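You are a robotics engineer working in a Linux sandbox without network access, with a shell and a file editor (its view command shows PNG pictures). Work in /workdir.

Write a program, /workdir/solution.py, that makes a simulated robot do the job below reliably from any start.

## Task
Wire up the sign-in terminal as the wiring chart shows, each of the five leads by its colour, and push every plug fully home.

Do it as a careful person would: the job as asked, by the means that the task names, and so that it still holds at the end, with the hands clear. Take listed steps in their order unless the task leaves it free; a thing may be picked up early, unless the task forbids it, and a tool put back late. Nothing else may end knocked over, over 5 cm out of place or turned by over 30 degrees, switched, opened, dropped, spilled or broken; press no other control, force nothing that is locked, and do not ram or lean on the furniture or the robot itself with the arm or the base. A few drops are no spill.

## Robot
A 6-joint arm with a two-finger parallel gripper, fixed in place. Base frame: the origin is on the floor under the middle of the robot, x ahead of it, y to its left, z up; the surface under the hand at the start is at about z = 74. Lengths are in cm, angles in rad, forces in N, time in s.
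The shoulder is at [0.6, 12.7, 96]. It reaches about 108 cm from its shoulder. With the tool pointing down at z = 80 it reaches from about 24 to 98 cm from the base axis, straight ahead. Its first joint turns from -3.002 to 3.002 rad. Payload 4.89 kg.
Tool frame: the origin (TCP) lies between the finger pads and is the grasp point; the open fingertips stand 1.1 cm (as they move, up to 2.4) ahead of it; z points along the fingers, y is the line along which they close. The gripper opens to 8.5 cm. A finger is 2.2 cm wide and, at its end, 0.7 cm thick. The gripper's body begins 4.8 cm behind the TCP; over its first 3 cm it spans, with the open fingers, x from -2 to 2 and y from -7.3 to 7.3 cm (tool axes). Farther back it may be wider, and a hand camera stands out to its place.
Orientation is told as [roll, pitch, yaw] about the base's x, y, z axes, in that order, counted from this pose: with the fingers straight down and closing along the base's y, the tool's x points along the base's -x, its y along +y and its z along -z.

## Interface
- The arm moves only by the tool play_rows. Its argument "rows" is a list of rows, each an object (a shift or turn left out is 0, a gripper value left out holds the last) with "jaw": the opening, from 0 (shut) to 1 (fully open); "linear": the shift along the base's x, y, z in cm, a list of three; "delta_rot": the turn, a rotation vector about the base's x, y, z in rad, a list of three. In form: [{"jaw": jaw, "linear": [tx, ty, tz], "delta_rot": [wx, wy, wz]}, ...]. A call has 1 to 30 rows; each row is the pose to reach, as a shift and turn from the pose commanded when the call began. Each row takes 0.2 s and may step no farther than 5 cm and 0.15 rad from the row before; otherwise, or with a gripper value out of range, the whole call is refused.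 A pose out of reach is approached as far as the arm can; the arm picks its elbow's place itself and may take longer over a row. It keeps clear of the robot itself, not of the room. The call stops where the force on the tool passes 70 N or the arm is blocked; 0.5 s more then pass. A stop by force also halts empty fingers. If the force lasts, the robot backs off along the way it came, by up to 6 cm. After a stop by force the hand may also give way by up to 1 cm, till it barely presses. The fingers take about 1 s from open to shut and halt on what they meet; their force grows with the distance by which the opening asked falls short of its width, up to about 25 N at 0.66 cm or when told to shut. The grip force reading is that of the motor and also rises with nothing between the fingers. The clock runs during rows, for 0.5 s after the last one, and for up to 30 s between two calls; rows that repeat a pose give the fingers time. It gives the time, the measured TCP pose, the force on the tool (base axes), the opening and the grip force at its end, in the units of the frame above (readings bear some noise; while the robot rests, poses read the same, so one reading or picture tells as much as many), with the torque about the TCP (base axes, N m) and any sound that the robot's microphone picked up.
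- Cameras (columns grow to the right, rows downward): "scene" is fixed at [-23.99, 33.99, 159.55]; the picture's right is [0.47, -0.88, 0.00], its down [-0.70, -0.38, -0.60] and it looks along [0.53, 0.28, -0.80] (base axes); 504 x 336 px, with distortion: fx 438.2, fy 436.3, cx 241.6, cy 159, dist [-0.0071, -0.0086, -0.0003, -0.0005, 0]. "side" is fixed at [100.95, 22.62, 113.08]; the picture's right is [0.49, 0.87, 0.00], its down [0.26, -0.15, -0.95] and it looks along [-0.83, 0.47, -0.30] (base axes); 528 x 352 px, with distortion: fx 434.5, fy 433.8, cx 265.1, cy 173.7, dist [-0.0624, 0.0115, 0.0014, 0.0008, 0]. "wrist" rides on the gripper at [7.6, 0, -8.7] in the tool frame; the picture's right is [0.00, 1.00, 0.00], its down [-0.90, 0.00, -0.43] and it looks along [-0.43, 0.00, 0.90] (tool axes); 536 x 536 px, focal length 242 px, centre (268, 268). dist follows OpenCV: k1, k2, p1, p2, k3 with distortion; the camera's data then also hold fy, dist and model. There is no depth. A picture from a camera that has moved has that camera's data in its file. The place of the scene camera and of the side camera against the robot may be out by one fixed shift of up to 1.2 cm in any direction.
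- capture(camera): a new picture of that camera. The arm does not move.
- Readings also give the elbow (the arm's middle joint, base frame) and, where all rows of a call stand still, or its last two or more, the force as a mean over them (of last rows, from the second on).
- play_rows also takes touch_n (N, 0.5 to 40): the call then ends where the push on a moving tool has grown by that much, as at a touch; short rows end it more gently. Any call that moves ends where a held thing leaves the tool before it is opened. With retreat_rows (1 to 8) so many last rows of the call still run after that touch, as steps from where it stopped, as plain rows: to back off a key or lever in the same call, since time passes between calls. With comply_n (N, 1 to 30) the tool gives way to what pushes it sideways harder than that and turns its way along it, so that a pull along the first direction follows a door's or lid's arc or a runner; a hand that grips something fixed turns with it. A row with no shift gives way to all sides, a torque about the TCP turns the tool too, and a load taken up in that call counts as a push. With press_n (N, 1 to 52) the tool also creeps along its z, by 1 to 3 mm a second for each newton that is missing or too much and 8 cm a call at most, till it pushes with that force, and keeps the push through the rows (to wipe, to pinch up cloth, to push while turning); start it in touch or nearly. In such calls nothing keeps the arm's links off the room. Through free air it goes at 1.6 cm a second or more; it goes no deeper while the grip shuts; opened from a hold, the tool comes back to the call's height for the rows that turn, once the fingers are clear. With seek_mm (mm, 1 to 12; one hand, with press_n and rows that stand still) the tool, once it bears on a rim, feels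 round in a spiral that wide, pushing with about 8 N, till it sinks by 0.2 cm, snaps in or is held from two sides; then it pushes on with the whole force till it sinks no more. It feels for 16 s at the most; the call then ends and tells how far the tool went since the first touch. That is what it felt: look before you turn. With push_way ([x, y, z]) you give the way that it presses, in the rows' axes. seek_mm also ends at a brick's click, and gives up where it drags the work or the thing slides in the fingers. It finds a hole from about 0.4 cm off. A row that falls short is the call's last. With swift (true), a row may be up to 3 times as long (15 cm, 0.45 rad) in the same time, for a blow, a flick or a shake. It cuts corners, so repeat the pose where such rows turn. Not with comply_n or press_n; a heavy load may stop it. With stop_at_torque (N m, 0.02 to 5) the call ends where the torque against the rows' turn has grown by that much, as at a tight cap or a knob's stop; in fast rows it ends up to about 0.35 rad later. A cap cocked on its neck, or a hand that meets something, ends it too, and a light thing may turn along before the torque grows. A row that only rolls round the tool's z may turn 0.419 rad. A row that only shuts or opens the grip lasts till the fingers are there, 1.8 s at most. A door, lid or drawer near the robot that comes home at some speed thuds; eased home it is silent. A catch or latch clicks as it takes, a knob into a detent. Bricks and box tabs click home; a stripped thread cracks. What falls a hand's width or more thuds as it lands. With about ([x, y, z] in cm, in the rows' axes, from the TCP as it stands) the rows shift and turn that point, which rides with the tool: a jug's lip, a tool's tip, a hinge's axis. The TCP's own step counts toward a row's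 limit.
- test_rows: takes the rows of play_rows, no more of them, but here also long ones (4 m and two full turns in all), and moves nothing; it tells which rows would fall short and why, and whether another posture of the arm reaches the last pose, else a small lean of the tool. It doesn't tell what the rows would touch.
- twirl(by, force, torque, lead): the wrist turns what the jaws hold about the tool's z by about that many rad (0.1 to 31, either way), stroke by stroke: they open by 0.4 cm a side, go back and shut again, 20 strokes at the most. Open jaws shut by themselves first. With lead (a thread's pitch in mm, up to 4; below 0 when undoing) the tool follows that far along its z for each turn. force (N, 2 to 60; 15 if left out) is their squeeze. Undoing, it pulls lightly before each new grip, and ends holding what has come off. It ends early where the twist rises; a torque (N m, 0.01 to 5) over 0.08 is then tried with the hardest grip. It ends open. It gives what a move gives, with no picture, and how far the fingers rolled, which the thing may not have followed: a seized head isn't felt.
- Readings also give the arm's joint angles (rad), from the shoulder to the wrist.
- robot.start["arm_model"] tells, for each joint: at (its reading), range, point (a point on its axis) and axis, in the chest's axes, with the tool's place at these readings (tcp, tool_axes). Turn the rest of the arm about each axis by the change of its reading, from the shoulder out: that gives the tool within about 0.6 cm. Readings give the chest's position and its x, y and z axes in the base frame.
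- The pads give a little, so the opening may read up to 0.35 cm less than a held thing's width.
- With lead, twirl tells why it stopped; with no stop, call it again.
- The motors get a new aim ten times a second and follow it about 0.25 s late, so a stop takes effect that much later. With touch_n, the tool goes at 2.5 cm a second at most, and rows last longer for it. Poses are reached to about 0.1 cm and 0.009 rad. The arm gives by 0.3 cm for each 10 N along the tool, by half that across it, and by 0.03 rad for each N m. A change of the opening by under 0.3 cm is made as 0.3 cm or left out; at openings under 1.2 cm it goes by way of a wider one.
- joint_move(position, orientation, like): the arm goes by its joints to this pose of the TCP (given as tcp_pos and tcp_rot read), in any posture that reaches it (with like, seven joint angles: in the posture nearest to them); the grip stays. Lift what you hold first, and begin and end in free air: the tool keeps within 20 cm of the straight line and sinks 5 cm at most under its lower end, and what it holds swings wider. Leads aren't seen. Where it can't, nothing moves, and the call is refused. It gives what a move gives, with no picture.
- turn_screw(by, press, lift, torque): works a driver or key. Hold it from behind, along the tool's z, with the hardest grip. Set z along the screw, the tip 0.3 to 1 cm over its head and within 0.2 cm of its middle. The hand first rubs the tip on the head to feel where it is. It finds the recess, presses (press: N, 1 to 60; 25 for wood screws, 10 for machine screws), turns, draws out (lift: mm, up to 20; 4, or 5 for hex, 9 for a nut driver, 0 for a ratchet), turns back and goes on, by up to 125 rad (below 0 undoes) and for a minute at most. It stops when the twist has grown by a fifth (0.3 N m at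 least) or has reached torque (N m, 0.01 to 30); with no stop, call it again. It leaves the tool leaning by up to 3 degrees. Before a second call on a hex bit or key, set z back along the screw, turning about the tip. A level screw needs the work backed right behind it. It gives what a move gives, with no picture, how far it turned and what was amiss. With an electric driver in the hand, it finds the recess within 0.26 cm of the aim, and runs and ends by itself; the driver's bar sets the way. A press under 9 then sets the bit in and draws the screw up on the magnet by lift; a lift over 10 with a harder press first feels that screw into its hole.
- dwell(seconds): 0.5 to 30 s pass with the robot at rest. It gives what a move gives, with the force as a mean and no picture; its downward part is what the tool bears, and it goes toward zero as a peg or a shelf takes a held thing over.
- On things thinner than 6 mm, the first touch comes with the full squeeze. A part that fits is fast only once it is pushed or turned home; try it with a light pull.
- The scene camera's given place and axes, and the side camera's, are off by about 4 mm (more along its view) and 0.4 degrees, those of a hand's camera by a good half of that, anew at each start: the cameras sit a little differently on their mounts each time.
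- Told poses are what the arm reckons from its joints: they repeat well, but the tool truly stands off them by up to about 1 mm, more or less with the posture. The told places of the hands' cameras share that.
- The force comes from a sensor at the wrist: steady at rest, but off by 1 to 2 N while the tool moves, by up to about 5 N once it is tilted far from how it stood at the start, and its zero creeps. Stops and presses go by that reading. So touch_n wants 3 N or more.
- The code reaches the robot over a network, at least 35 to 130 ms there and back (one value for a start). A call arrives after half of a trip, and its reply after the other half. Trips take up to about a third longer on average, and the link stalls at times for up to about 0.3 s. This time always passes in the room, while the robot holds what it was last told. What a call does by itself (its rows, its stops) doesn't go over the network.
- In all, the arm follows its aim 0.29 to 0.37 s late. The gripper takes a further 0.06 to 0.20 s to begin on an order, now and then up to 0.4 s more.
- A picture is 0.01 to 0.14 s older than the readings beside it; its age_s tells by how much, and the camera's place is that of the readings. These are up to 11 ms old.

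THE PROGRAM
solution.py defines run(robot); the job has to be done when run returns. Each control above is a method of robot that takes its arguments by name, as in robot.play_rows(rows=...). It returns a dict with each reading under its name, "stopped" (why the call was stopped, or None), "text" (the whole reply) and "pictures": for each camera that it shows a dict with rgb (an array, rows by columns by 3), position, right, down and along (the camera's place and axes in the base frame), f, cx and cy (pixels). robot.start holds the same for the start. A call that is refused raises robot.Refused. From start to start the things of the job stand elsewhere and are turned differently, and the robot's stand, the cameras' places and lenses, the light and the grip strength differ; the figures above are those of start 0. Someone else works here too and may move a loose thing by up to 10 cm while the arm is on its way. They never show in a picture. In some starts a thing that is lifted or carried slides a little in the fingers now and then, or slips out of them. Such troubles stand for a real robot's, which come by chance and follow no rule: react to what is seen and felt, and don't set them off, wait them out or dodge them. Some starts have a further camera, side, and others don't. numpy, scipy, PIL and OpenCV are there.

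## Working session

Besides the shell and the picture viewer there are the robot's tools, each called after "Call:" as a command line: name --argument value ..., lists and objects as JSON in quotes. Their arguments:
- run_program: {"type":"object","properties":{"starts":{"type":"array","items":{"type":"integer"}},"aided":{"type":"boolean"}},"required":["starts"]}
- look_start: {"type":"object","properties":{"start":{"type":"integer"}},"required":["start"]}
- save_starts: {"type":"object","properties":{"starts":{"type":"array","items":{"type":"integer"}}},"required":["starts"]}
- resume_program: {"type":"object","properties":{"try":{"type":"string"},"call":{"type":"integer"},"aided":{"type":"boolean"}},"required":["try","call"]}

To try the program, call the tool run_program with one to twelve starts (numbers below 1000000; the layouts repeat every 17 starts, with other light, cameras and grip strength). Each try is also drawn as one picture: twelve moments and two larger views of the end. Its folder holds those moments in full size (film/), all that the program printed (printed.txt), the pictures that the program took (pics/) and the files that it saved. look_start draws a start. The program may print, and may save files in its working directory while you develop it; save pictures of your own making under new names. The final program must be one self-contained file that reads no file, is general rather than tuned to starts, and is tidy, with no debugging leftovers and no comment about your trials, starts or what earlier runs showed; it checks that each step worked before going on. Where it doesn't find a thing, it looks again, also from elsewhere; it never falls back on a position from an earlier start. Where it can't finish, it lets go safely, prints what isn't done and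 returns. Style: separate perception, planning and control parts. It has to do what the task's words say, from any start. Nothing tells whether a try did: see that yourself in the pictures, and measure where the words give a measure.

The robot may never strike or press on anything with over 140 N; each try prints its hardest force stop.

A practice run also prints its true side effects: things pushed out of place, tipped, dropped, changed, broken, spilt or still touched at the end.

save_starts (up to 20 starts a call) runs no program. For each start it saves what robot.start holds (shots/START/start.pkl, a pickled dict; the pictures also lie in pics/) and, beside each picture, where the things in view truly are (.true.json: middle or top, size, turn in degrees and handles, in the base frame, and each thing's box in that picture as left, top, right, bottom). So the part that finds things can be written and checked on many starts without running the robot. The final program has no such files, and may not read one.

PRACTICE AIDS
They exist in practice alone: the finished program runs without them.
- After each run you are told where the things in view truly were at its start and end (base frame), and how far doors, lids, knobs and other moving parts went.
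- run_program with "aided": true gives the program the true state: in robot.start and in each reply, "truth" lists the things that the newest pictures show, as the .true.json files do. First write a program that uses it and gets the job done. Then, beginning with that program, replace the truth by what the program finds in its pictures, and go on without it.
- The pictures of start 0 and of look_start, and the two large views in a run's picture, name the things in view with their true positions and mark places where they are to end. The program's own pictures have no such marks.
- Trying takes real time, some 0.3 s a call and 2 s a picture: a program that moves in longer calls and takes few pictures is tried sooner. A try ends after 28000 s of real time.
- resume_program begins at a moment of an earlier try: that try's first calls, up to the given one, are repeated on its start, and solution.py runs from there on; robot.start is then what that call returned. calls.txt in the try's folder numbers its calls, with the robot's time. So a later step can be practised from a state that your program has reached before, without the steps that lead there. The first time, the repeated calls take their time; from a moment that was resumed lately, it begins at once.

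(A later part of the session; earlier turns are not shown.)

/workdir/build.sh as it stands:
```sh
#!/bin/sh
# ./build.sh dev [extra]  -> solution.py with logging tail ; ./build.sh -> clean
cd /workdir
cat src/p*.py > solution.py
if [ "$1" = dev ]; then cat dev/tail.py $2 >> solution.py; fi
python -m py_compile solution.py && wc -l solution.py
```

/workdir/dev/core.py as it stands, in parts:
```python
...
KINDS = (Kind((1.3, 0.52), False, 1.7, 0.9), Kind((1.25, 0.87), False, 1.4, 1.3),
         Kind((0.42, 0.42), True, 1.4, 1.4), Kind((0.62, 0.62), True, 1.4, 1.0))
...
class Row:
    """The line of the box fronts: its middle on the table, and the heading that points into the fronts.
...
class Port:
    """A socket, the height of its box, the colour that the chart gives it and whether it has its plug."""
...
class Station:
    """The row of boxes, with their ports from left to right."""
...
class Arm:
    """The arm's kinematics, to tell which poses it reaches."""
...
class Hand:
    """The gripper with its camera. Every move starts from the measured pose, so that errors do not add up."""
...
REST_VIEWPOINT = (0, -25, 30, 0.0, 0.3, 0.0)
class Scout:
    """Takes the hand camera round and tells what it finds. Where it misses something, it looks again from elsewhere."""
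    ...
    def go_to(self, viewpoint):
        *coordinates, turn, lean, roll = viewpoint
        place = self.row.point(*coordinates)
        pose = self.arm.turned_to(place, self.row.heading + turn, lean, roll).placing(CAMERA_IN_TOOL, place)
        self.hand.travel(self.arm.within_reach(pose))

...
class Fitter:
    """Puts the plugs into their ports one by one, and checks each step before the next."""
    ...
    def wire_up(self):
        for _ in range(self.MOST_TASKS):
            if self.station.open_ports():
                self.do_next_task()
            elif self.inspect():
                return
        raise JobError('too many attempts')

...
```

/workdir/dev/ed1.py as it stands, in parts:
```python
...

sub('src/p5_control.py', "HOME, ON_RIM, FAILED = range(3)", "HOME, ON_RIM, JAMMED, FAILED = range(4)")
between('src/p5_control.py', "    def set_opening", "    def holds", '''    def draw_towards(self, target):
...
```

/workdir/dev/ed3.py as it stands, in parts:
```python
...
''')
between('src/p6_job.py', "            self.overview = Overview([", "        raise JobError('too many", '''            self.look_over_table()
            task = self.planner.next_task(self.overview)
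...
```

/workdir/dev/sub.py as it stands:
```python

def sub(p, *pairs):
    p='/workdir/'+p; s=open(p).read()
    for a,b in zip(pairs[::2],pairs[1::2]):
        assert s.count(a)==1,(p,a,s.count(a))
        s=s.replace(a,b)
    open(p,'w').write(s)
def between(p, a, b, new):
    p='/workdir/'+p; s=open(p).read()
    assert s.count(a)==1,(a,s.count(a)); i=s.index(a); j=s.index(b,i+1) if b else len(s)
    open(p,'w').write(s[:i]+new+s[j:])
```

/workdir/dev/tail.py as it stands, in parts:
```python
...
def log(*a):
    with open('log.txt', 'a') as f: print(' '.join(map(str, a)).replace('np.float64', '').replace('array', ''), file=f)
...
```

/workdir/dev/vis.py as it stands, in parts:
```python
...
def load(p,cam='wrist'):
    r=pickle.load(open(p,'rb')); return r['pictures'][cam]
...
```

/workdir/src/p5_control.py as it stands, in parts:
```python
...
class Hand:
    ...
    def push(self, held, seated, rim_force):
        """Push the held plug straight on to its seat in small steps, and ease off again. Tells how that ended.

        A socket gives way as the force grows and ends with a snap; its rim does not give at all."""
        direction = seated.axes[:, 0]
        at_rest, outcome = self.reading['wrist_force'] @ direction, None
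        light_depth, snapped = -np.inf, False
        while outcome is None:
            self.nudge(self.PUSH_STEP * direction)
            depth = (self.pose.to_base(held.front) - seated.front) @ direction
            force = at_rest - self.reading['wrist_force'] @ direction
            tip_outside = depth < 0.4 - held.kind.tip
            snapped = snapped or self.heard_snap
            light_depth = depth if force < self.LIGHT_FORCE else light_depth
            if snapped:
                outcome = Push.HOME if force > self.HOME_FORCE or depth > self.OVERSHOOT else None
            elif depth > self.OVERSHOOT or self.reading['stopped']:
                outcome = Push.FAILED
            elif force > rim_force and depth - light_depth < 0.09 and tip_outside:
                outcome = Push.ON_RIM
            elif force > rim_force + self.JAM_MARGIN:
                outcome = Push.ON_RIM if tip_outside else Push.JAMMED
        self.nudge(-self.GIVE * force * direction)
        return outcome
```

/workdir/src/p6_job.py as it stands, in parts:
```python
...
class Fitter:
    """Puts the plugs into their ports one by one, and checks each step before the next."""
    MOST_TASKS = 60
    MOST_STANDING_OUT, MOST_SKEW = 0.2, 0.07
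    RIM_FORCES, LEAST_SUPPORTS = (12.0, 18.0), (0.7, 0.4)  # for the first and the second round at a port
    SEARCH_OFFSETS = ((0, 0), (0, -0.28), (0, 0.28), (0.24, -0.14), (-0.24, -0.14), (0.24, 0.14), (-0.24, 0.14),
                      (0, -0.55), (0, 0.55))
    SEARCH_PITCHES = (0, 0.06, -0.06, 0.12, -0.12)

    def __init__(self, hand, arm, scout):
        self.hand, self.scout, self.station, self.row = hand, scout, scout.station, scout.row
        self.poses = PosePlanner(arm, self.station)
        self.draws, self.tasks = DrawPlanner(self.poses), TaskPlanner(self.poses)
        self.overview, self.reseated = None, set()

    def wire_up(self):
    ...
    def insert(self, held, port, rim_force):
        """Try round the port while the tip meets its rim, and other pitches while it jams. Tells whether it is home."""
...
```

```bash
cd /workdir; python - <<'E'
import sys; sys.path.insert(0,'dev')
from sub import sub
sub('src/p5_control.py', "tip_outside = depth < 0.4 - held.kind.tip", "tip_outside = depth < -0.72 * held.kind.tip")
sub('src/p6_job.py', "SEARCH_PITCHES = (0, 0.06, -0.06, 0.12, -0.12)", "SEARCH_PITCHES = (0, -0.06, 0.06, -0.12, 0.12)")
E
grep -n "tip_outside =\|SEARCH_PITCHES =" src/*.py; ls runs/023_start109 | head -20; tail -40 runs/023_start109/calls.txt | cut -c1-160; ls runs/023_start109/v*.pkl | tail -2; tail -22 runs/023_start109/log.txt | cut -c1-200
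```

```text
src/p5_control.py:133:            tip_outside = depth < -0.72 * held.kind.tip
src/p6_job.py:138:    SEARCH_PITCHES = (0, -0.06, 0.06, -0.12, 0.12)
calls.txt
film
film.png
log.txt
pics
printed.txt
solution.py
station.pkl
v000.pkl
v001.pkl
v002.pkl
v003.pkl
v004.pkl
v005.pkl
v006.pkl
v007.pkl
v008.pkl
v009.pkl
v010.pkl
v011.pkl
671 1130.2 s play_rows
672 1131.3 s play_rows
673 1132.5 s play_rows
674 1133.6 s play_rows
675 1134.7 s play_rows
676 1135.8 s play_rows
677 1136.9 s play_rows
678 1138.0 s play_rows
679 1139.2 s play_rows
680 1140.3 s play_rows
681 1141.4 s play_rows
682 1142.5 s play_rows
683 1143.6 s play_rows
684 1144.8 s play_rows
685 1145.9 s play_rows
686 1147.0 s play_rows
687 1149.3 s play_rows
688 1151.0 s play_rows
689 1152.2 s play_rows
690 1154.7 s play_rows
691 1154.7 s capture
692 1156.2 s play_rows
693 1156.3 s capture
694 1158.3 s play_rows
695 1158.3 s capture
696 1159.8 s play_rows
697 1159.8 s capture
698 1161.2 s play_rows
699 1161.3 s capture
700 1162.7 s play_rows
701 1162.8 s capture
702 1164.4 s play_rows
703 1164.5 s capture
704 1165.9 s play_rows
705 1166.0 s capture
706 1167.8 s play_rows
707 1167.9 s capture
708 1169.4 s play_rows
709 1169.5 s capture
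710 1172.5 s play_rows
runs/023_start109/v160.pkl
runs/023_start109/v161.pkl
  close green [  3.2 -15.3   0.7] h141 r1 roll-1 s0.98  cov/beside [0, 0]
  last [ 0.   -0.01 -0.  ] s1.00
  grasp True lean0.34 roll0.00 open2.6 dz-0.04 w 1.4 30.7
  pick x-0.36 z2.42 lean19.0 s0.98
  held t1119 v152 x-0.32 z2.45 lean18.6 s1.00 fit1.00  rise 1 w 1.4
  push HOME [-0.02 -0.02] r-0 -1.02/4 -0.97/5 -0.69/3 -0.64/5 -0.58/8 -0.55/9 -0.48/11 -0.42/14 -0.13/7* 0.02/9 0.02/13 0.02/17 0.01/7
  insert True
  inspect blue False [ 0.03  0.03 -0.07] s1.00 h0.1 
  inspect red False [ 0.01 -0.14 -0.05] s1.00 h1.0 
  inspect blue False [ 0.01 -0.06  0.07] s1.00 h0.7 
  inspect red False [-0.14 -0.43  0.09] s0.85 h10.1 
  inspect green False [ 0.01 -0.04  0.11] s1.00 h0.6 
  inspect green True [-0.04 -0.09  0.08] s0.63 h0.2 
  inspect yellow False [ 0.07 -0.06  0.2 ] s0.96 h-0.4 
  inspect black False [ 0.03 -0.02 -0.01] s1.00 h-0.0 
  inspect black True [ 0.01 -0.02  0.01] s1.00 h-0.3 
  inspect green False [ 0.06 -0.07  0.04] s0.97 h-0.8 
  inspect green True [ 0.02 -0.07  0.08] s0.97 h-0.2 
  inspect yellow False [ 0.18 -0.1  -0.05] s0.94 h0.8 
  inspect black False [ 0.03 -0.03  0.02] s1.00 h0.6 
  inspect black True [ 0.   -0.01  0.04] s1.00 h2.0 
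END t1172 v162 cpu126 []
```

```bash
cd /workdir; python - <<'E'
import pickle, numpy as np
o,h,ports=pickle.load(open('runs/023_start109/station.pkl','rb'))
m=pickle.load(open('runs/023_start109/v161.pkl','rb'))['mount']
src='''
def _resume(robot):
    hand, arm = Hand(robot), Arm(_START0(robot))
    scout = Scout(hand, arm)
    hand.mount = np.array(%r)
    row = Row(np.array(%r), %r)
    scout.station = Station(row, [Port(n, np.array(p), KINDS[k], b, c, True) for n, p, k, b, c in %r])
    scout.row, hand.table = row, row.table
    Fitter(hand, arm, scout).wire_up()
    scout.go_to(REST_VIEWPOINT)
    log('END')
def _START0(robot):
    print(list(robot.start.keys()))
    return robot.start
run = _resume
''' % (m.tolist(), o.tolist(), float(h), [(n,p.tolist(),k,float(b),c) for n,p,k,b,c in ports])
open('dev/resume109.py','w').write(src)
E
./build.sh dev dev/resume109.py
```

```text
1842 solution.py
```

Call:
resume_program --try "023_start109" --call 689

```text
start 109: the program ran to its end; ended at 1235 s after 71 calls; force stops 0; side effects: none; picture: runs/024_start109/film.png
truly, at the start (base frame, cm): blue lead middle [36.5, 55.0, 74.3]; blue plug middle [58.5, 57.5, 74.6], turned -83.0 degrees; blue plug middle [14.4, 52.9, 74.6], turned 96.0 degrees; red lead middle [48.1, 56.7, 74.2]; red plug middle [27.1, 51.2, 74.6], turned 91.0 degrees; red plug middle [69.3, 62.3, 74.6], turned -79.0 degrees; green lead middle [32.0, 66.0, 74.2]; green plug middle [54.1, 68.2, 74.6], turned -89.0 degrees; green plug middle [9.9, 64.7, 74.6], turned 87.0 degrees; yellow lead middle [58.0, 55.7, 74.3]; yellow plug middle [35.8, 56.8, 74.7], turned 84.0 degrees; yellow plug middle [80.4, 55.2, 74.6], turned -92.0 degrees; black lead middle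 [30.2, 68.7, 74.3]; black plug middle [51.7, 64.1, 74.6], turned -103.0 degrees; black plug middle [8.3, 68.5, 74.6], turned 102.0 degrees
truly, at the end (base frame, cm): blue lead middle [22.2, 60.5, 75.2]; blue plug middle [31.4, 70.5, 77.0], turned 1.0 degrees; blue plug middle [9.5, 70.5, 77.0], turned 0.0 degrees; red lead middle [30.9, 59.7, 75.3]; red plug middle [21.5, 70.5, 77.0], turned 0.0 degrees; red plug middle [36.2, 70.6, 77.0], turned 0.0 degrees; green lead middle [50.4, 59.5, 75.4]; green plug middle [59.3, 70.8, 77.0], turned 0.0 degrees; green plug middle [41.0, 70.8, 77.0], turned 0.0 degrees; yellow lead middle [56.4, 59.9, 75.4]; yellow plug middle [45.8, 70.8, 77.0], turned 0.0 degrees; yellow plug middle [67.8, 70.8, 77.0], turned 0.0 degrees; black lead middle [62.8, 60.7, 75.5]; black plug middle [76.3, 70.6, 77.0], turned 0.0 degrees; black plug middle [50.6, 70.6, 77.0], turned 0.0 degrees; wiring chart middle [42.1, 93.0, 88.7], turned -2.0 degrees
['stopped', 'text', 'time_s', 'tcp_pos', 'tcp_rot', 'wrist_force', 'ft_torque', 'gripper_width', 'finger_force', 'joint angles', 'elbow', "joints allow a turn about the tool's z of", 'chest position', 'chest axes', 'pictures', 'arm_model']
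```

```bash
cd /workdir; cut -c1-220 runs/024_start109/log.txt
```

```text
  inspect blue False [ 0.    0.   -0.01] s1.00 h0.2 
  inspect red False [-0.01 -0.11  0.02] s1.00 h0.7 
  inspect blue False [ 0.02 -0.06  0.05] s1.00 h0.8 
  inspect red False [-0.15 -0.43  0.08] s0.91 h10.3 
  inspect green False [ 0.03 -0.02  0.08] s1.00 h0.4 
  inspect green True [-0.   -0.07  0.07] s0.64 h0.3 
  inspect yellow False [ 0.06 -0.08  0.11] s0.81 h-0.4 
  inspect black False [ 0.02  0.   -0.03] s1.00 h-0.3 
  inspect black True [ 0.    0.   -0.01] s1.00 h-0.5 
  inspect green False [ 0.05 -0.04  0.04] s1.00 h-0.1 
  inspect green True [ 0.03 -0.04  0.06] s1.00 h0.7 
   move short t1168 v8 [69.03 76.8  87.51] 1.57 at [60.83 76.73 87.48] 1.57  ['out of reach, approached as far as the arm can: row 1 (row 1: joint 3 at its end (1 is at the shoulder); short by 0.9 cm and 0.0 rad)'] [-0.8
   move short t1169 v9 [75.03 76.8  87.51] 1.57 at [61.02 76.64 87.47] 1.57  ['out of reach, approached as far as the arm can: row 1 (row 1: joint 3 at its end (1 is at the shoulder); short by 3.3 cm and 0.0 rad)'] [-0.2
  inspect yellow False [ 0.04 -0.1   0.01] s1.00 h-0.6 
  inspect black False [0.02 0.01 0.06] s1.00 h0.4 
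  inspect black True [0.02 0.02 0.07] s0.98 h1.3 
  grasp True lean0.33 roll0.00 open3.5 dz0.02 w 1.73 28.6
  pick x-0.38 z2.48 lean18.8 s0.00
   t1182 heard: pop
  held t1185 v11 x-0.34 z2.53 lean18.2 s1.00 fit1.00  rise 1 w 1.73
  push HOME [-0.02 -0.02] r-1 -0.75/2 -0.67/4 -0.62/8 -0.60/9 -0.49/9 -0.44/11 -0.37/14 -0.06/7* 0.07/7 0.07/13 0.08/16 0.07/7
  insert True
  reseat READER True
  inspect blue False [ 0.03  0.04 -0.07] s1.00 h0.2 
  inspect red False [ 0.01 -0.09 -0.06] s1.00 h0.1 
  inspect blue False [ 0.01 -0.06  0.02] s1.00 h0.7 
  inspect red False [ 0.03 -0.06  0.05] s0.87 h-0.4 
  inspect green False [ 0.04 -0.03  0.12] s1.00 h0.3 
  inspect green True [-0.   -0.05  0.08] s0.72 h1.3 
  inspect yellow False [ 0.04 -0.12  0.07] s0.94 h-1.2 
  inspect black False [ 0.04 -0.01 -0.06] s1.00 h-0.2 
  inspect black True [ 0.02 -0.01 -0.04] s1.00 h-0.7 
  inspect green False [ 0.07 -0.07  0.01] s0.98 h-0.4 
  inspect green True [ 0.04 -0.07  0.03] s0.98 h-0.2 
   move short t1231 v19 [69.03 76.8  87.51] 1.57 at [60.91 76.73 87.4 ] 1.56  ['out of reach, approached as far as the arm can: row 1 (row 1: joint 3 at its end (1 is at the shoulder); short by 0.7 cm and 0.0 rad)'] [0.0
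   move short t1232 v20 [75.03 76.8  87.51] 1.57 at [61.19 76.65 87.4 ] 1.56  ['out of reach, approached as far as the arm can: row 1 (row 1: joint 3 at its end (1 is at the shoulder); short by 3.3 cm and 0.0 rad)'] [0.4
  inspect yellow False [ 0.03 -0.11  0.03] s1.00 h-0.7 
  inspect black False [0.02 0.01 0.08] s0.99 h0.3 
  inspect black True [0.01 0.01 0.08] s0.97 h1.2 
END
```

```bash
cd /workdir; ./build.sh dev
```

```text
1827 solution.py
```

Call:
run_program --starts '[103,104,106,107,108,111,112,113,115,117,118]'

```text
start 103: the program ran to its end; ended at 1144 s after 678 calls; force stops 0; side effects: none; picture: runs/025_start103/film.png
truly, at the start (base frame, cm): blue lead middle [21.5, 50.4, 74.2]; blue plug middle [42.7, 55.3, 74.6], turned -87.0 degrees; blue plug middle [0.5, 43.9, 74.6], turned 103.0 degrees; red lead middle [29.2, 44.7, 74.2]; red plug middle [7.1, 44.0, 74.6], turned 92.0 degrees; red plug middle [51.4, 45.5, 74.6], turned -88.0 degrees; green lead middle [37.2, 60.4, 74.2]; green plug middle [59.3, 56.7, 74.6], turned -99.0 degrees; green plug middle [15.1, 64.1, 74.6], turned 80.0 degrees; yellow lead middle [35.9, 49.1, 74.3]; yellow plug middle [14.2, 51.4, 74.7], turned 72.0 degrees; yellow plug middle [58.1, 50.6, 74.6], turned -87.0 degrees; black lead middle [17.3, 60.0, 74.2]; black plug middle [39.4, 59.0, 74.6], turned -93.0 degrees; black plug middle [-4.9, 61.0, 74.6], turned 87.0 degrees
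truly, at the end (base frame, cm): blue lead middle [10.7, 55.1, 75.3]; blue plug middle [21.4, 65.5, 77.0], turned 0.0 degrees; blue plug middle [-0.5, 65.6, 77.0], turned 0.0 degrees; red lead middle [18.2, 54.2, 75.4]; red plug middle [11.5, 65.5, 77.0], turned 0.0 degrees; red plug middle [26.2, 65.5, 77.0], turned 0.0 degrees; green lead middle [39.0, 54.7, 75.3]; green plug middle [49.3, 65.8, 77.0], turned 0.0 degrees; green plug middle [31.0, 65.8, 77.0], turned 0.0 degrees; yellow lead middle [46.5, 54.9, 75.4]; yellow plug middle [35.8, 65.7, 77.0], turned 0.0 degrees; yellow plug middle [57.8, 65.7, 77.0], turned 0.0 degrees; black lead middle [51.6, 56.4, 75.4]; black plug middle [66.3, 65.5, 77.0], turned 0.0 degrees; black plug middle [40.6, 65.6, 77.0], turned 0.0 degrees; wiring chart middle [23.5, 88.5, 88.7], turned 1.0 degrees

start 104: the program ran to its end; ended at 2335 s after 1616 calls; force stops 0; side effects: none; picture: runs/025_start104/film.png
truly, at the start (base frame, cm): blue lead middle [32.2, 47.1, 74.3]; blue plug middle [53.7, 51.1, 74.8], turned -88.0 degrees; blue plug middle [10.8, 42.8, 74.6], turned 91.0 degrees; red lead middle [29.1, 46.0, 74.2]; red plug middle [6.9, 46.9, 74.6], turned 89.0 degrees; red plug middle [51.2, 45.5, 74.6], turned -90.0 degrees; green lead middle [42.3, 62.1, 74.3]; green plug middle [64.7, 61.2, 74.6], turned -91.0 degrees; green plug middle [19.9, 63.2, 74.6], turned 88.0 degrees; yellow lead middle [40.0, 51.5, 74.2]; yellow plug middle [17.6, 51.3, 74.6], turned 91.0 degrees; yellow plug middle [62.3, 51.8, 74.6], turned -86.0 degrees; black lead middle [29.7, 61.0, 74.2]; black plug middle [51.6, 63.2, 74.6], turned -85.0 degrees; black plug middle [7.7, 59.0, 74.6], turned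 92.0 degrees; wiring chart middle [38.7, 88.5, 88.7], turned -1.0 degrees
truly, at the end (base frame, cm): blue lead middle [15.8, 54.9, 75.3]; blue plug middle [26.4, 65.5, 77.0], turned 0.0 degrees; blue plug middle [4.5, 65.5, 77.0], turned 0.0 degrees; red lead middle [23.1, 54.2, 75.4]; red plug middle [16.5, 65.5, 77.0], turned 0.0 degrees; red plug middle [31.2, 65.5, 77.0], turned 0.0 degrees; green lead middle [46.9, 54.8, 75.3]; green plug middle [54.3, 65.8, 77.0], turned 0.0 degrees; green plug middle [36.0, 65.8, 77.0], turned 0.0 degrees; yellow lead middle [50.0, 56.2, 75.4]; yellow plug middle [40.8, 65.7, 77.0], turned -1.0 degrees; yellow plug middle [62.8, 65.7, 77.0], turned 0.0 degrees; black lead middle [59.2, 56.6, 75.9]; black plug middle [71.3, 65.5, 77.0], turned 0.0 degrees; black plug middle [45.7, 65.5, 77.0], turned 1.0 degrees; wiring chart middle [38.7, 88.5, 88.7], turned -1.0 degrees

start 106: the program ran to its end; ended at 1161 s after 689 calls; force stops 0; side effects: none; picture: runs/025_start106/film.png
truly, at the start (base frame, cm): blue lead middle [23.9, 59.3, 74.2]; blue plug middle [46.1, 59.1, 74.6], turned -91.0 degrees; blue plug middle [1.8, 59.6, 74.6], turned 90.0 degrees; red lead middle [46.5, 49.5, 74.3]; red plug middle [24.6, 48.3, 74.6], turned 86.0 degrees; red plug middle [68.4, 51.8, 74.6], turned -86.0 degrees; green lead middle [28.1, 63.9, 74.3]; green plug middle [48.8, 70.9, 74.6], turned -72.0 degrees; green plug middle [7.3, 64.8, 74.6], turned 68.0 degrees; yellow lead middle [43.6, 49.4, 74.2]; yellow plug middle [21.9, 54.4, 74.6], turned 85.0 degrees; yellow plug middle [65.4, 44.5, 74.6], turned -94.0 degrees; black lead middle [48.2, 66.6, 74.2]; black plug middle [70.3, 66.7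, 74.6], turned -92.0 degrees; black plug middle [26.2, 68.2, 74.6], turned 84.0 degrees
truly, at the end (base frame, cm): blue lead middle [20.5, 60.0, 75.3]; blue plug middle [31.4, 70.5, 77.0], turned 0.0 degrees; blue plug middle [9.5, 70.5, 77.0], turned 0.0 degrees; red lead middle [28.1, 59.2, 75.3]; red plug middle [21.5, 70.5, 77.0], turned 0.0 degrees; red plug middle [36.2, 70.5, 77.0], turned 0.0 degrees; green lead middle [49.5, 59.7, 75.3]; green plug middle [59.3, 70.8, 77.0], turned 0.0 degrees; green plug middle [41.0, 70.8, 77.0], turned 0.0 degrees; yellow lead middle [53.7, 60.7, 75.4]; yellow plug middle [45.7, 70.7, 77.0], turned -3.0 degrees; yellow plug middle [67.7, 70.6, 77.0], turned -4.0 degrees; black lead middle [62.2, 64.1, 76.5]; black plug middle [76.3, 70.5, 77.0], turned 0.0 degrees; black plug middle [50.6, 70.5, 77.0], turned 179.0 degrees; wiring chart middle [40.9, 94.7, 88.7], turned -1.0 degrees

start 107: the program ran to its end; ended at 948 s after 598 calls; force stops 0; side effects: none; picture: runs/025_start107/film.png
truly, at the start (base frame, cm): blue lead middle [29.1, 54.6, 74.2]; blue plug middle [51.2, 56.4, 74.6], turned -84.0 degrees; blue plug middle [7.0, 53.4, 74.6], turned 91.0 degrees; red lead middle [47.1, 49.8, 74.2]; red plug middle [25.0, 51.1, 74.6], turned 87.0 degrees; red plug middle [69.2, 48.5, 74.6], turned -93.0 degrees; green lead middle [38.2, 62.0, 74.2]; green plug middle [60.6, 61.9, 74.6], turned -90.0 degrees; green plug middle [15.8, 62.1, 74.6], turned 90.0 degrees; yellow lead middle [38.6, 44.5, 74.2]; yellow plug middle [16.9, 49.8, 74.6], turned 76.0 degrees; yellow plug middle [60.3, 39.2, 74.6], turned -104.0 degrees; black lead middle [42.9, 54.4, 74.3]; black plug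 middle [65.0, 54.4, 74.6], turned -90.0 degrees; black plug middle [21.2, 56.7, 74.7], turned 72.0 degrees
truly, at the end (base frame, cm): blue lead middle [18.9, 57.2, 75.3]; blue plug middle [26.4, 65.5, 77.0], turned 0.0 degrees; blue plug middle [4.5, 65.5, 77.0], turned 0.0 degrees; red lead middle [26.3, 55.1, 75.2]; red plug middle [16.5, 65.5, 77.0], turned 0.0 degrees; red plug middle [31.2, 65.5, 77.0], turned 0.0 degrees; green lead middle [45.5, 54.7, 75.3]; green plug middle [54.3, 65.8, 77.0], turned 0.0 degrees; green plug middle [36.0, 65.8, 77.0], turned 0.0 degrees; yellow lead middle [51.5, 54.9, 75.6]; yellow plug middle [40.8, 65.7, 77.0], turned 0.0 degrees; yellow plug middle [62.8, 65.7, 77.0], turned 0.0 degrees; black lead middle [57.1, 55.7, 75.2]; black plug middle [71.3, 65.5, 77.0], turned -1.0 degrees; black plug middle [45.6, 65.6, 77.0], turned 0.0 degrees; wiring chart middle [36.0, 86.6, 88.7], turned 5.0 degrees

start 108: the program ran to its end; ended at 1193 s after 764 calls; force stops 0; side effects: none; picture: runs/025_start108/film.png
truly, at the start (base frame, cm): blue lead middle [22.2, 54.3, 74.2]; blue plug middle [44.3, 55.9, 74.6], turned -86.0 degrees; blue plug middle [0.1, 52.8, 74.6], turned 94.0 degrees; red lead middle [34.9, 44.7, 74.2]; red plug middle [13.3, 49.2, 74.6], turned 72.0 degrees; red plug middle [56.5, 40.3, 74.6], turned -102.0 degrees; green lead middle [36.4, 63.0, 74.2]; green plug middle [58.8, 63.5, 74.6], turned -91.0 degrees; green plug middle [14.1, 60.8, 74.6], turned 98.0 degrees; yellow lead middle [42.3, 49.6, 74.2]; yellow plug middle [20.1, 50.7, 74.6], turned 81.0 degrees; yellow plug middle [64.6, 49.7, 74.6], turned -90.0 degrees; black lead middle [25.7, 63.7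, 74.3]; black plug middle [46.9, 58.7, 74.6], turned -114.0 degrees; black plug middle [3.6, 65.0, 74.6], turned 88.0 degrees
truly, at the end (base frame, cm): blue lead middle [14.2, 55.2, 75.5]; blue plug middle [26.4, 65.5, 77.0], turned 0.0 degrees; blue plug middle [4.5, 65.5, 77.0], turned 0.0 degrees; red lead middle [23.5, 54.3, 75.3]; red plug middle [16.5, 65.5, 77.0], turned 0.0 degrees; red plug middle [31.2, 65.5, 77.0], turned 0.0 degrees; green lead middle [47.5, 55.3, 75.3]; green plug middle [54.3, 65.8, 77.0], turned 0.0 degrees; green plug middle [36.1, 65.8, 77.0], turned 1.0 degrees; yellow lead middle [51.8, 54.9, 75.4]; yellow plug middle [40.8, 65.7, 77.0], turned 0.0 degrees; yellow plug middle [62.8, 65.7, 77.0], turned 0.0 degrees; black lead middle [58.0, 55.5, 75.7]; black plug middle [71.3, 65.5, 77.0], turned 0.0 degrees; black plug middle [45.6, 65.6, 77.0], turned 0.0 degrees; wiring chart middle [35.2, 87.0, 88.7], turned 3.0 degrees

start 111: the program ran to its end; ended at 1008 s after 624 calls; force stops 0; side effects: none; picture: runs/025_start111/film.png
truly, at the start (base frame, cm): blue lead middle [31.5, 58.3, 74.2]; blue plug middle [53.5, 54.9, 74.6], turned -99.0 degrees; blue plug middle [9.6, 61.6, 74.6], turned 81.0 degrees; red lead middle [36.3, 47.3, 74.2]; red plug middle [14.3, 49.9, 74.6], turned 83.0 degrees; red plug middle [58.3, 44.7, 74.6], turned -97.0 degrees; green lead middle [39.9, 61.0, 74.5]; green plug middle [61.8, 64.1, 74.6], turned -87.0 degrees; green plug middle [18.2, 60.9, 74.8], turned 76.0 degrees; yellow lead middle [57.0, 49.0, 74.2]; yellow plug middle [34.6, 50.1, 74.6], turned 87.0 degrees; yellow plug middle [79.3, 47.9, 74.6], turned -93.0 degrees; black lead middle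 [47.3, 59.8, 74.2]; black plug middle [69.2, 56.5, 74.6], turned -99.0 degrees; black plug middle [25.8, 64.6, 74.6], turned 76.0 degrees
truly, at the end (base frame, cm): blue lead middle [24.8, 55.4, 75.3]; blue plug middle [36.4, 65.5, 77.0], turned 0.0 degrees; blue plug middle [14.5, 65.5, 77.0], turned 0.0 degrees; red lead middle [33.2, 54.2, 75.4]; red plug middle [26.5, 65.5, 77.0], turned 0.0 degrees; red plug middle [41.2, 65.5, 77.0], turned 0.0 degrees; green lead middle [55.6, 54.6, 75.4]; green plug middle [64.3, 65.8, 77.0], turned 0.0 degrees; green plug middle [46.0, 65.8, 77.0], turned 0.0 degrees; yellow lead middle [61.3, 54.9, 75.6]; yellow plug middle [50.8, 65.7, 77.0], turned 0.0 degrees; yellow plug middle [72.8, 65.7, 77.0], turned 0.0 degrees; black lead middle [67.1, 55.9, 75.3]; black plug middle [81.3, 65.5, 77.0], turned 0.0 degrees; black plug middle [55.6, 65.6, 77.0], turned 0.0 degrees; wiring chart middle [50.3, 87.4, 88.7], turned 2.0 degrees

start 112: the program ran to its end; ended at 988 s after 590 calls; force stops 0; side effects: none; picture: runs/025_start112/film.png
truly, at the start (base frame, cm): blue lead middle [31.0, 66.2, 74.2]; blue plug middle [53.0, 63.9, 74.6], turned -95.0 degrees; blue plug middle [9.1, 69.4, 74.6], turned 74.0 degrees; red lead middle [35.2, 51.2, 74.2]; red plug middle [13.7, 45.6, 74.6], turned 105.0 degrees; red plug middle [56.6, 56.8, 74.6], turned -75.0 degrees; green lead middle [32.8, 72.0, 74.2]; green plug middle [55.2, 71.0, 74.6], turned -93.0 degrees; green plug middle [10.4, 73.0, 74.6], turned 87.0 degrees; yellow lead middle [46.0, 61.2, 74.2]; yellow plug middle [23.7, 60.0, 74.6], turned 94.0 degrees; yellow plug middle [68.4, 62.7, 74.6], turned -85.0 degrees;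 black lead middle [41.4, 68.3, 74.2]; black plug middle [63.5, 67.8, 74.6], turned -91.0 degrees; black plug middle [19.2, 68.8, 74.6], turned 89.0 degrees; blue tray middle [79.0, 7.0, 75.7], turned -90.0 degrees
truly, at the end (base frame, cm): blue lead middle [15.2, 64.9, 75.3]; blue plug middle [26.4, 75.5, 77.0], turned 0.0 degrees; blue plug middle [4.6, 75.5, 77.0], turned 0.0 degrees; red lead middle [23.1, 64.2, 75.4]; red plug middle [16.5, 75.5, 77.0], turned 0.0 degrees; red plug middle [31.2, 75.5, 77.0], turned 0.0 degrees; green lead middle [46.0, 64.6, 75.2]; green plug middle [54.3, 75.8, 77.0], turned 0.0 degrees; green plug middle [36.0, 75.8, 77.0], turned 0.0 degrees; yellow lead middle [51.0, 64.9, 75.6]; yellow plug middle [40.8, 75.7, 77.0], turned 0.0 degrees; yellow plug middle [62.9, 75.7, 77.0], turned 0.0 degrees; black lead middle [57.5, 66.1, 75.3]; black plug middle [71.3, 75.5, 77.0], turned 0.0 degrees; black plug middle [45.6, 75.6, 77.0], turned 0.0 degrees; wiring chart middle [30.4, 98.2, 88.7], turned 5.0 degrees

start 113: the program ran to its end; ended at 945 s after 613 calls; force stops 0; side effects: none; picture: runs/025_start113/film.png
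truly, at the start (base frame, cm): blue lead middle [32.1, 50.9, 74.2]; blue plug middle [54.2, 52.6, 74.6], turned -86.0 degrees; blue plug middle [10.0, 49.3, 74.6], turned 94.0 degrees; red lead middle [39.6, 46.3, 74.2]; red plug middle [18.4, 45.4, 74.6], turned 116.0 degrees; red plug middle [61.1, 43.8, 74.6], turned -78.0 degrees; green lead middle [26.1, 60.6, 74.2]; green plug middle [48.5, 62.3, 74.6], turned -87.0 degrees; green plug middle [3.8, 58.8, 74.6], turned 95.0 degrees; yellow lead middle [40.1, 43.6, 74.3]; yellow plug middle [18.1, 40.5, 74.6], turned 100.0 degrees; yellow plug middle [61.7, 49.3, 74.6], turned -71.0 degrees; black lead middle [40.1, 63.3, 74.2]; black plug middle [62.1, 61.9, 74.6], turned -94.0 degrees; black plug middle [17.9, 64.4, 74.6], turned 87.0 degrees
truly, at the end (base frame, cm): blue lead middle [15.5, 54.9, 75.3]; blue plug middle [26.4, 65.5, 77.0], turned 0.0 degrees; blue plug middle [4.5, 65.5, 77.0], turned 0.0 degrees; red lead middle [24.8, 54.3, 75.4]; red plug middle [16.5, 65.5, 77.0], turned 0.0 degrees; red plug middle [31.2, 65.5, 77.0], turned 0.0 degrees; green lead middle [44.8, 54.5, 75.3]; green plug middle [54.3, 65.8, 77.0], turned 0.0 degrees; green plug middle [36.0, 65.8, 77.0], turned 0.0 degrees; yellow lead middle [51.5, 54.9, 75.6]; yellow plug middle [40.8, 65.7, 77.0], turned 0.0 degrees; yellow plug middle [62.8, 65.7, 77.0], turned 0.0 degrees; black lead middle [57.6, 55.8, 75.3]; black plug middle [71.3, 65.5, 77.0], turned 0.0 degrees; black plug middle [45.6, 65.6, 77.0], turned 0.0 degrees; wiring chart middle [33.5, 88.2, 88.7], turned -1.0 degrees

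start 115: the program ran to its end; ended at 1048 s after 659 calls; force stops 0; side effects: none; picture: runs/025_start115/film.png
truly, at the start (base frame, cm): blue lead middle [26.7, 55.0, 74.3]; blue plug middle [48.7, 52.9, 74.6], turned -93.0 degrees; blue plug middle [4.7, 57.9, 74.6], turned 84.0 degrees; red lead middle [36.4, 54.8, 74.2]; red plug middle [15.1, 50.0, 74.6], turned 96.0 degrees; red plug middle [57.6, 59.5, 74.6], turned -89.0 degrees; green lead middle [42.8, 62.3, 74.2]; green plug middle [65.1, 60.8, 74.6], turned -94.0 degrees; green plug middle [20.4, 63.7, 74.6], turned 86.0 degrees; yellow lead middle [47.3, 50.3, 74.2]; yellow plug middle [24.9, 49.6, 74.6], turned 92.0 degrees; yellow plug middle [69.6, 51.0, 74.6], turned -88.0 degrees; black lead middle [41.4, 59.2, 74.5]; black plug middle [62.1, 52.2, 74.6], turned -106.0 degrees; black plug middle [20.5, 58.4, 74.6], turned 120.0 degrees; blue tray middle [79.0, -3.0, 75.7], turned -90.0 degrees
truly, at the end (base frame, cm): blue lead middle [14.8, 55.7, 75.3]; blue plug middle [26.4, 65.5, 77.0], turned 0.0 degrees; blue plug middle [4.5, 65.5, 77.0], turned 0.0 degrees; red lead middle [22.6, 54.3, 75.3]; red plug middle [16.5, 65.5, 77.0], turned -1.0 degrees; red plug middle [31.2, 65.6, 77.0], turned 0.0 degrees; green lead middle [44.9, 54.6, 75.2]; green plug middle [54.3, 65.8, 77.0], turned 0.0 degrees; green plug middle [36.0, 65.8, 77.0], turned 0.0 degrees; yellow lead middle [51.5, 54.9, 75.5]; yellow plug middle [40.8, 65.8, 77.0], turned 0.0 degrees; yellow plug middle [62.8, 65.8, 77.0], turned 0.0 degrees; black lead middle [58.7, 55.6, 75.3]; black plug middle [71.3, 65.6, 77.0], turned -1.0 degrees; black plug middle [45.6, 65.6, 77.0], turned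 1.0 degrees; wiring chart middle [34.3, 87.8, 88.7], turned 6.0 degrees

start 117: the program ran to its end; ended at 1197 s after 719 calls; force stops 0; side effects: none; picture: runs/025_start117/film.png
truly, at the start (base frame, cm): blue lead middle [26.7, 52.1, 74.2]; blue plug middle [48.5, 55.7, 74.6], turned -81.0 degrees; blue plug middle [4.8, 48.5, 74.6], turned 99.0 degrees; red lead middle [50.5, 58.7, 74.4]; red plug middle [28.4, 60.2, 74.6], turned 93.0 degrees; red plug middle [72.6, 57.3, 74.6], turned -92.0 degrees; green lead middle [39.5, 61.3, 74.2]; green plug middle [61.9, 60.8, 74.6], turned -91.0 degrees; green plug middle [17.1, 61.4, 74.6], turned 93.0 degrees; yellow lead middle [54.3, 50.1, 74.2]; yellow plug middle [31.9, 51.4, 74.6], turned 87.0 degrees; yellow plug middle [76.6, 48.8, 74.6], turned -93.0 degrees; black lead middle [31.7, 59.0, 74.3]; black plug middle [53.6, 59.3, 74.6], turned -97.0 degrees; black plug middle [9.7, 57.6, 74.6], turned 92.0 degrees
truly, at the end (base frame, cm): blue lead middle [19.0, 55.1, 75.3]; blue plug middle [31.4, 65.5, 77.0], turned 0.0 degrees; blue plug middle [9.6, 65.5, 77.0], turned 0.0 degrees; red lead middle [28.0, 54.3, 75.4]; red plug middle [21.5, 65.5, 77.0], turned 0.0 degrees; red plug middle [36.3, 65.5, 77.0], turned 0.0 degrees; green lead middle [50.5, 54.4, 75.2]; green plug middle [59.3, 65.8, 77.0], turned 0.0 degrees; green plug middle [41.0, 65.8, 77.0], turned 0.0 degrees; yellow lead middle [53.0, 56.6, 75.4]; yellow plug middle [45.8, 65.7, 77.0], turned 0.0 degrees; yellow plug middle [67.7, 65.7, 77.0], turned -4.0 degrees; black lead middle [62.1, 56.2, 75.6]; black plug middle [76.3, 65.5, 77.0], turned 0.0 degrees; black plug middle [50.6, 65.5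, 77.0], turned 0.0 degrees; wiring chart middle [45.7, 88.2, 88.7], turned 4.0 degrees

start 118: the program ran to its end; ended at 921 s after 571 calls; force stops 0; side effects: none; picture: runs/025_start118/film.png
truly, at the start (base frame, cm): blue lead middle [41.9, 64.9, 74.2]; blue plug middle [63.7, 68.4, 74.6], turned -80.0 degrees; blue plug middle [20.1, 61.3, 74.6], turned 97.0 degrees; red lead middle [40.3, 51.4, 74.2]; red plug middle [18.5, 54.9, 74.6], turned 81.0 degrees; red plug middle [62.2, 48.0, 74.6], turned -99.0 degrees; green lead middle [27.5, 73.9, 74.2]; green plug middle [49.8, 71.8, 74.6], turned -95.0 degrees; green plug middle [5.2, 75.9, 74.6], turned 85.0 degrees; yellow lead middle [50.0, 62.5, 74.2]; yellow plug middle [28.0, 58.4, 74.6], turned 101.0 degrees; yellow plug middle [71.9, 66.5, 74.6], turned -79.0 degrees; black lead middle [37.3, 63.8, 74.4]; black plug middle [58.9, 62.9, 74.6], turned -72.0 degrees; black plug middle [15.5, 66.0, 74.6], turned 99.0 degrees
truly, at the end (base frame, cm): blue lead middle [15.5, 64.9, 75.3]; blue plug middle [26.4, 75.5, 77.0], turned 0.0 degrees; blue plug middle [4.5, 75.5, 77.0], turned 0.0 degrees; red lead middle [23.1, 64.2, 75.4]; red plug middle [16.5, 75.5, 77.0], turned 0.0 degrees; red plug middle [31.2, 75.6, 77.0], turned 0.0 degrees; green lead middle [45.1, 64.5, 75.3]; green plug middle [54.3, 75.8, 77.0], turned 0.0 degrees; green plug middle [36.0, 75.8, 77.0], turned 0.0 degrees; yellow lead middle [51.2, 65.0, 75.4]; yellow plug middle [40.8, 75.7, 76.9], turned 0.0 degrees; yellow plug middle [62.8, 75.8, 77.0], turned 0.0 degrees; black lead middle [58.1, 65.6, 75.5]; black plug middle [71.3, 75.6, 77.0], turned 0.0 degrees; black plug middle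 [45.6, 75.6, 77.0], turned 0.0 degrees; wiring chart middle [32.3, 98.4, 88.7], turned 4.0 degrees
```

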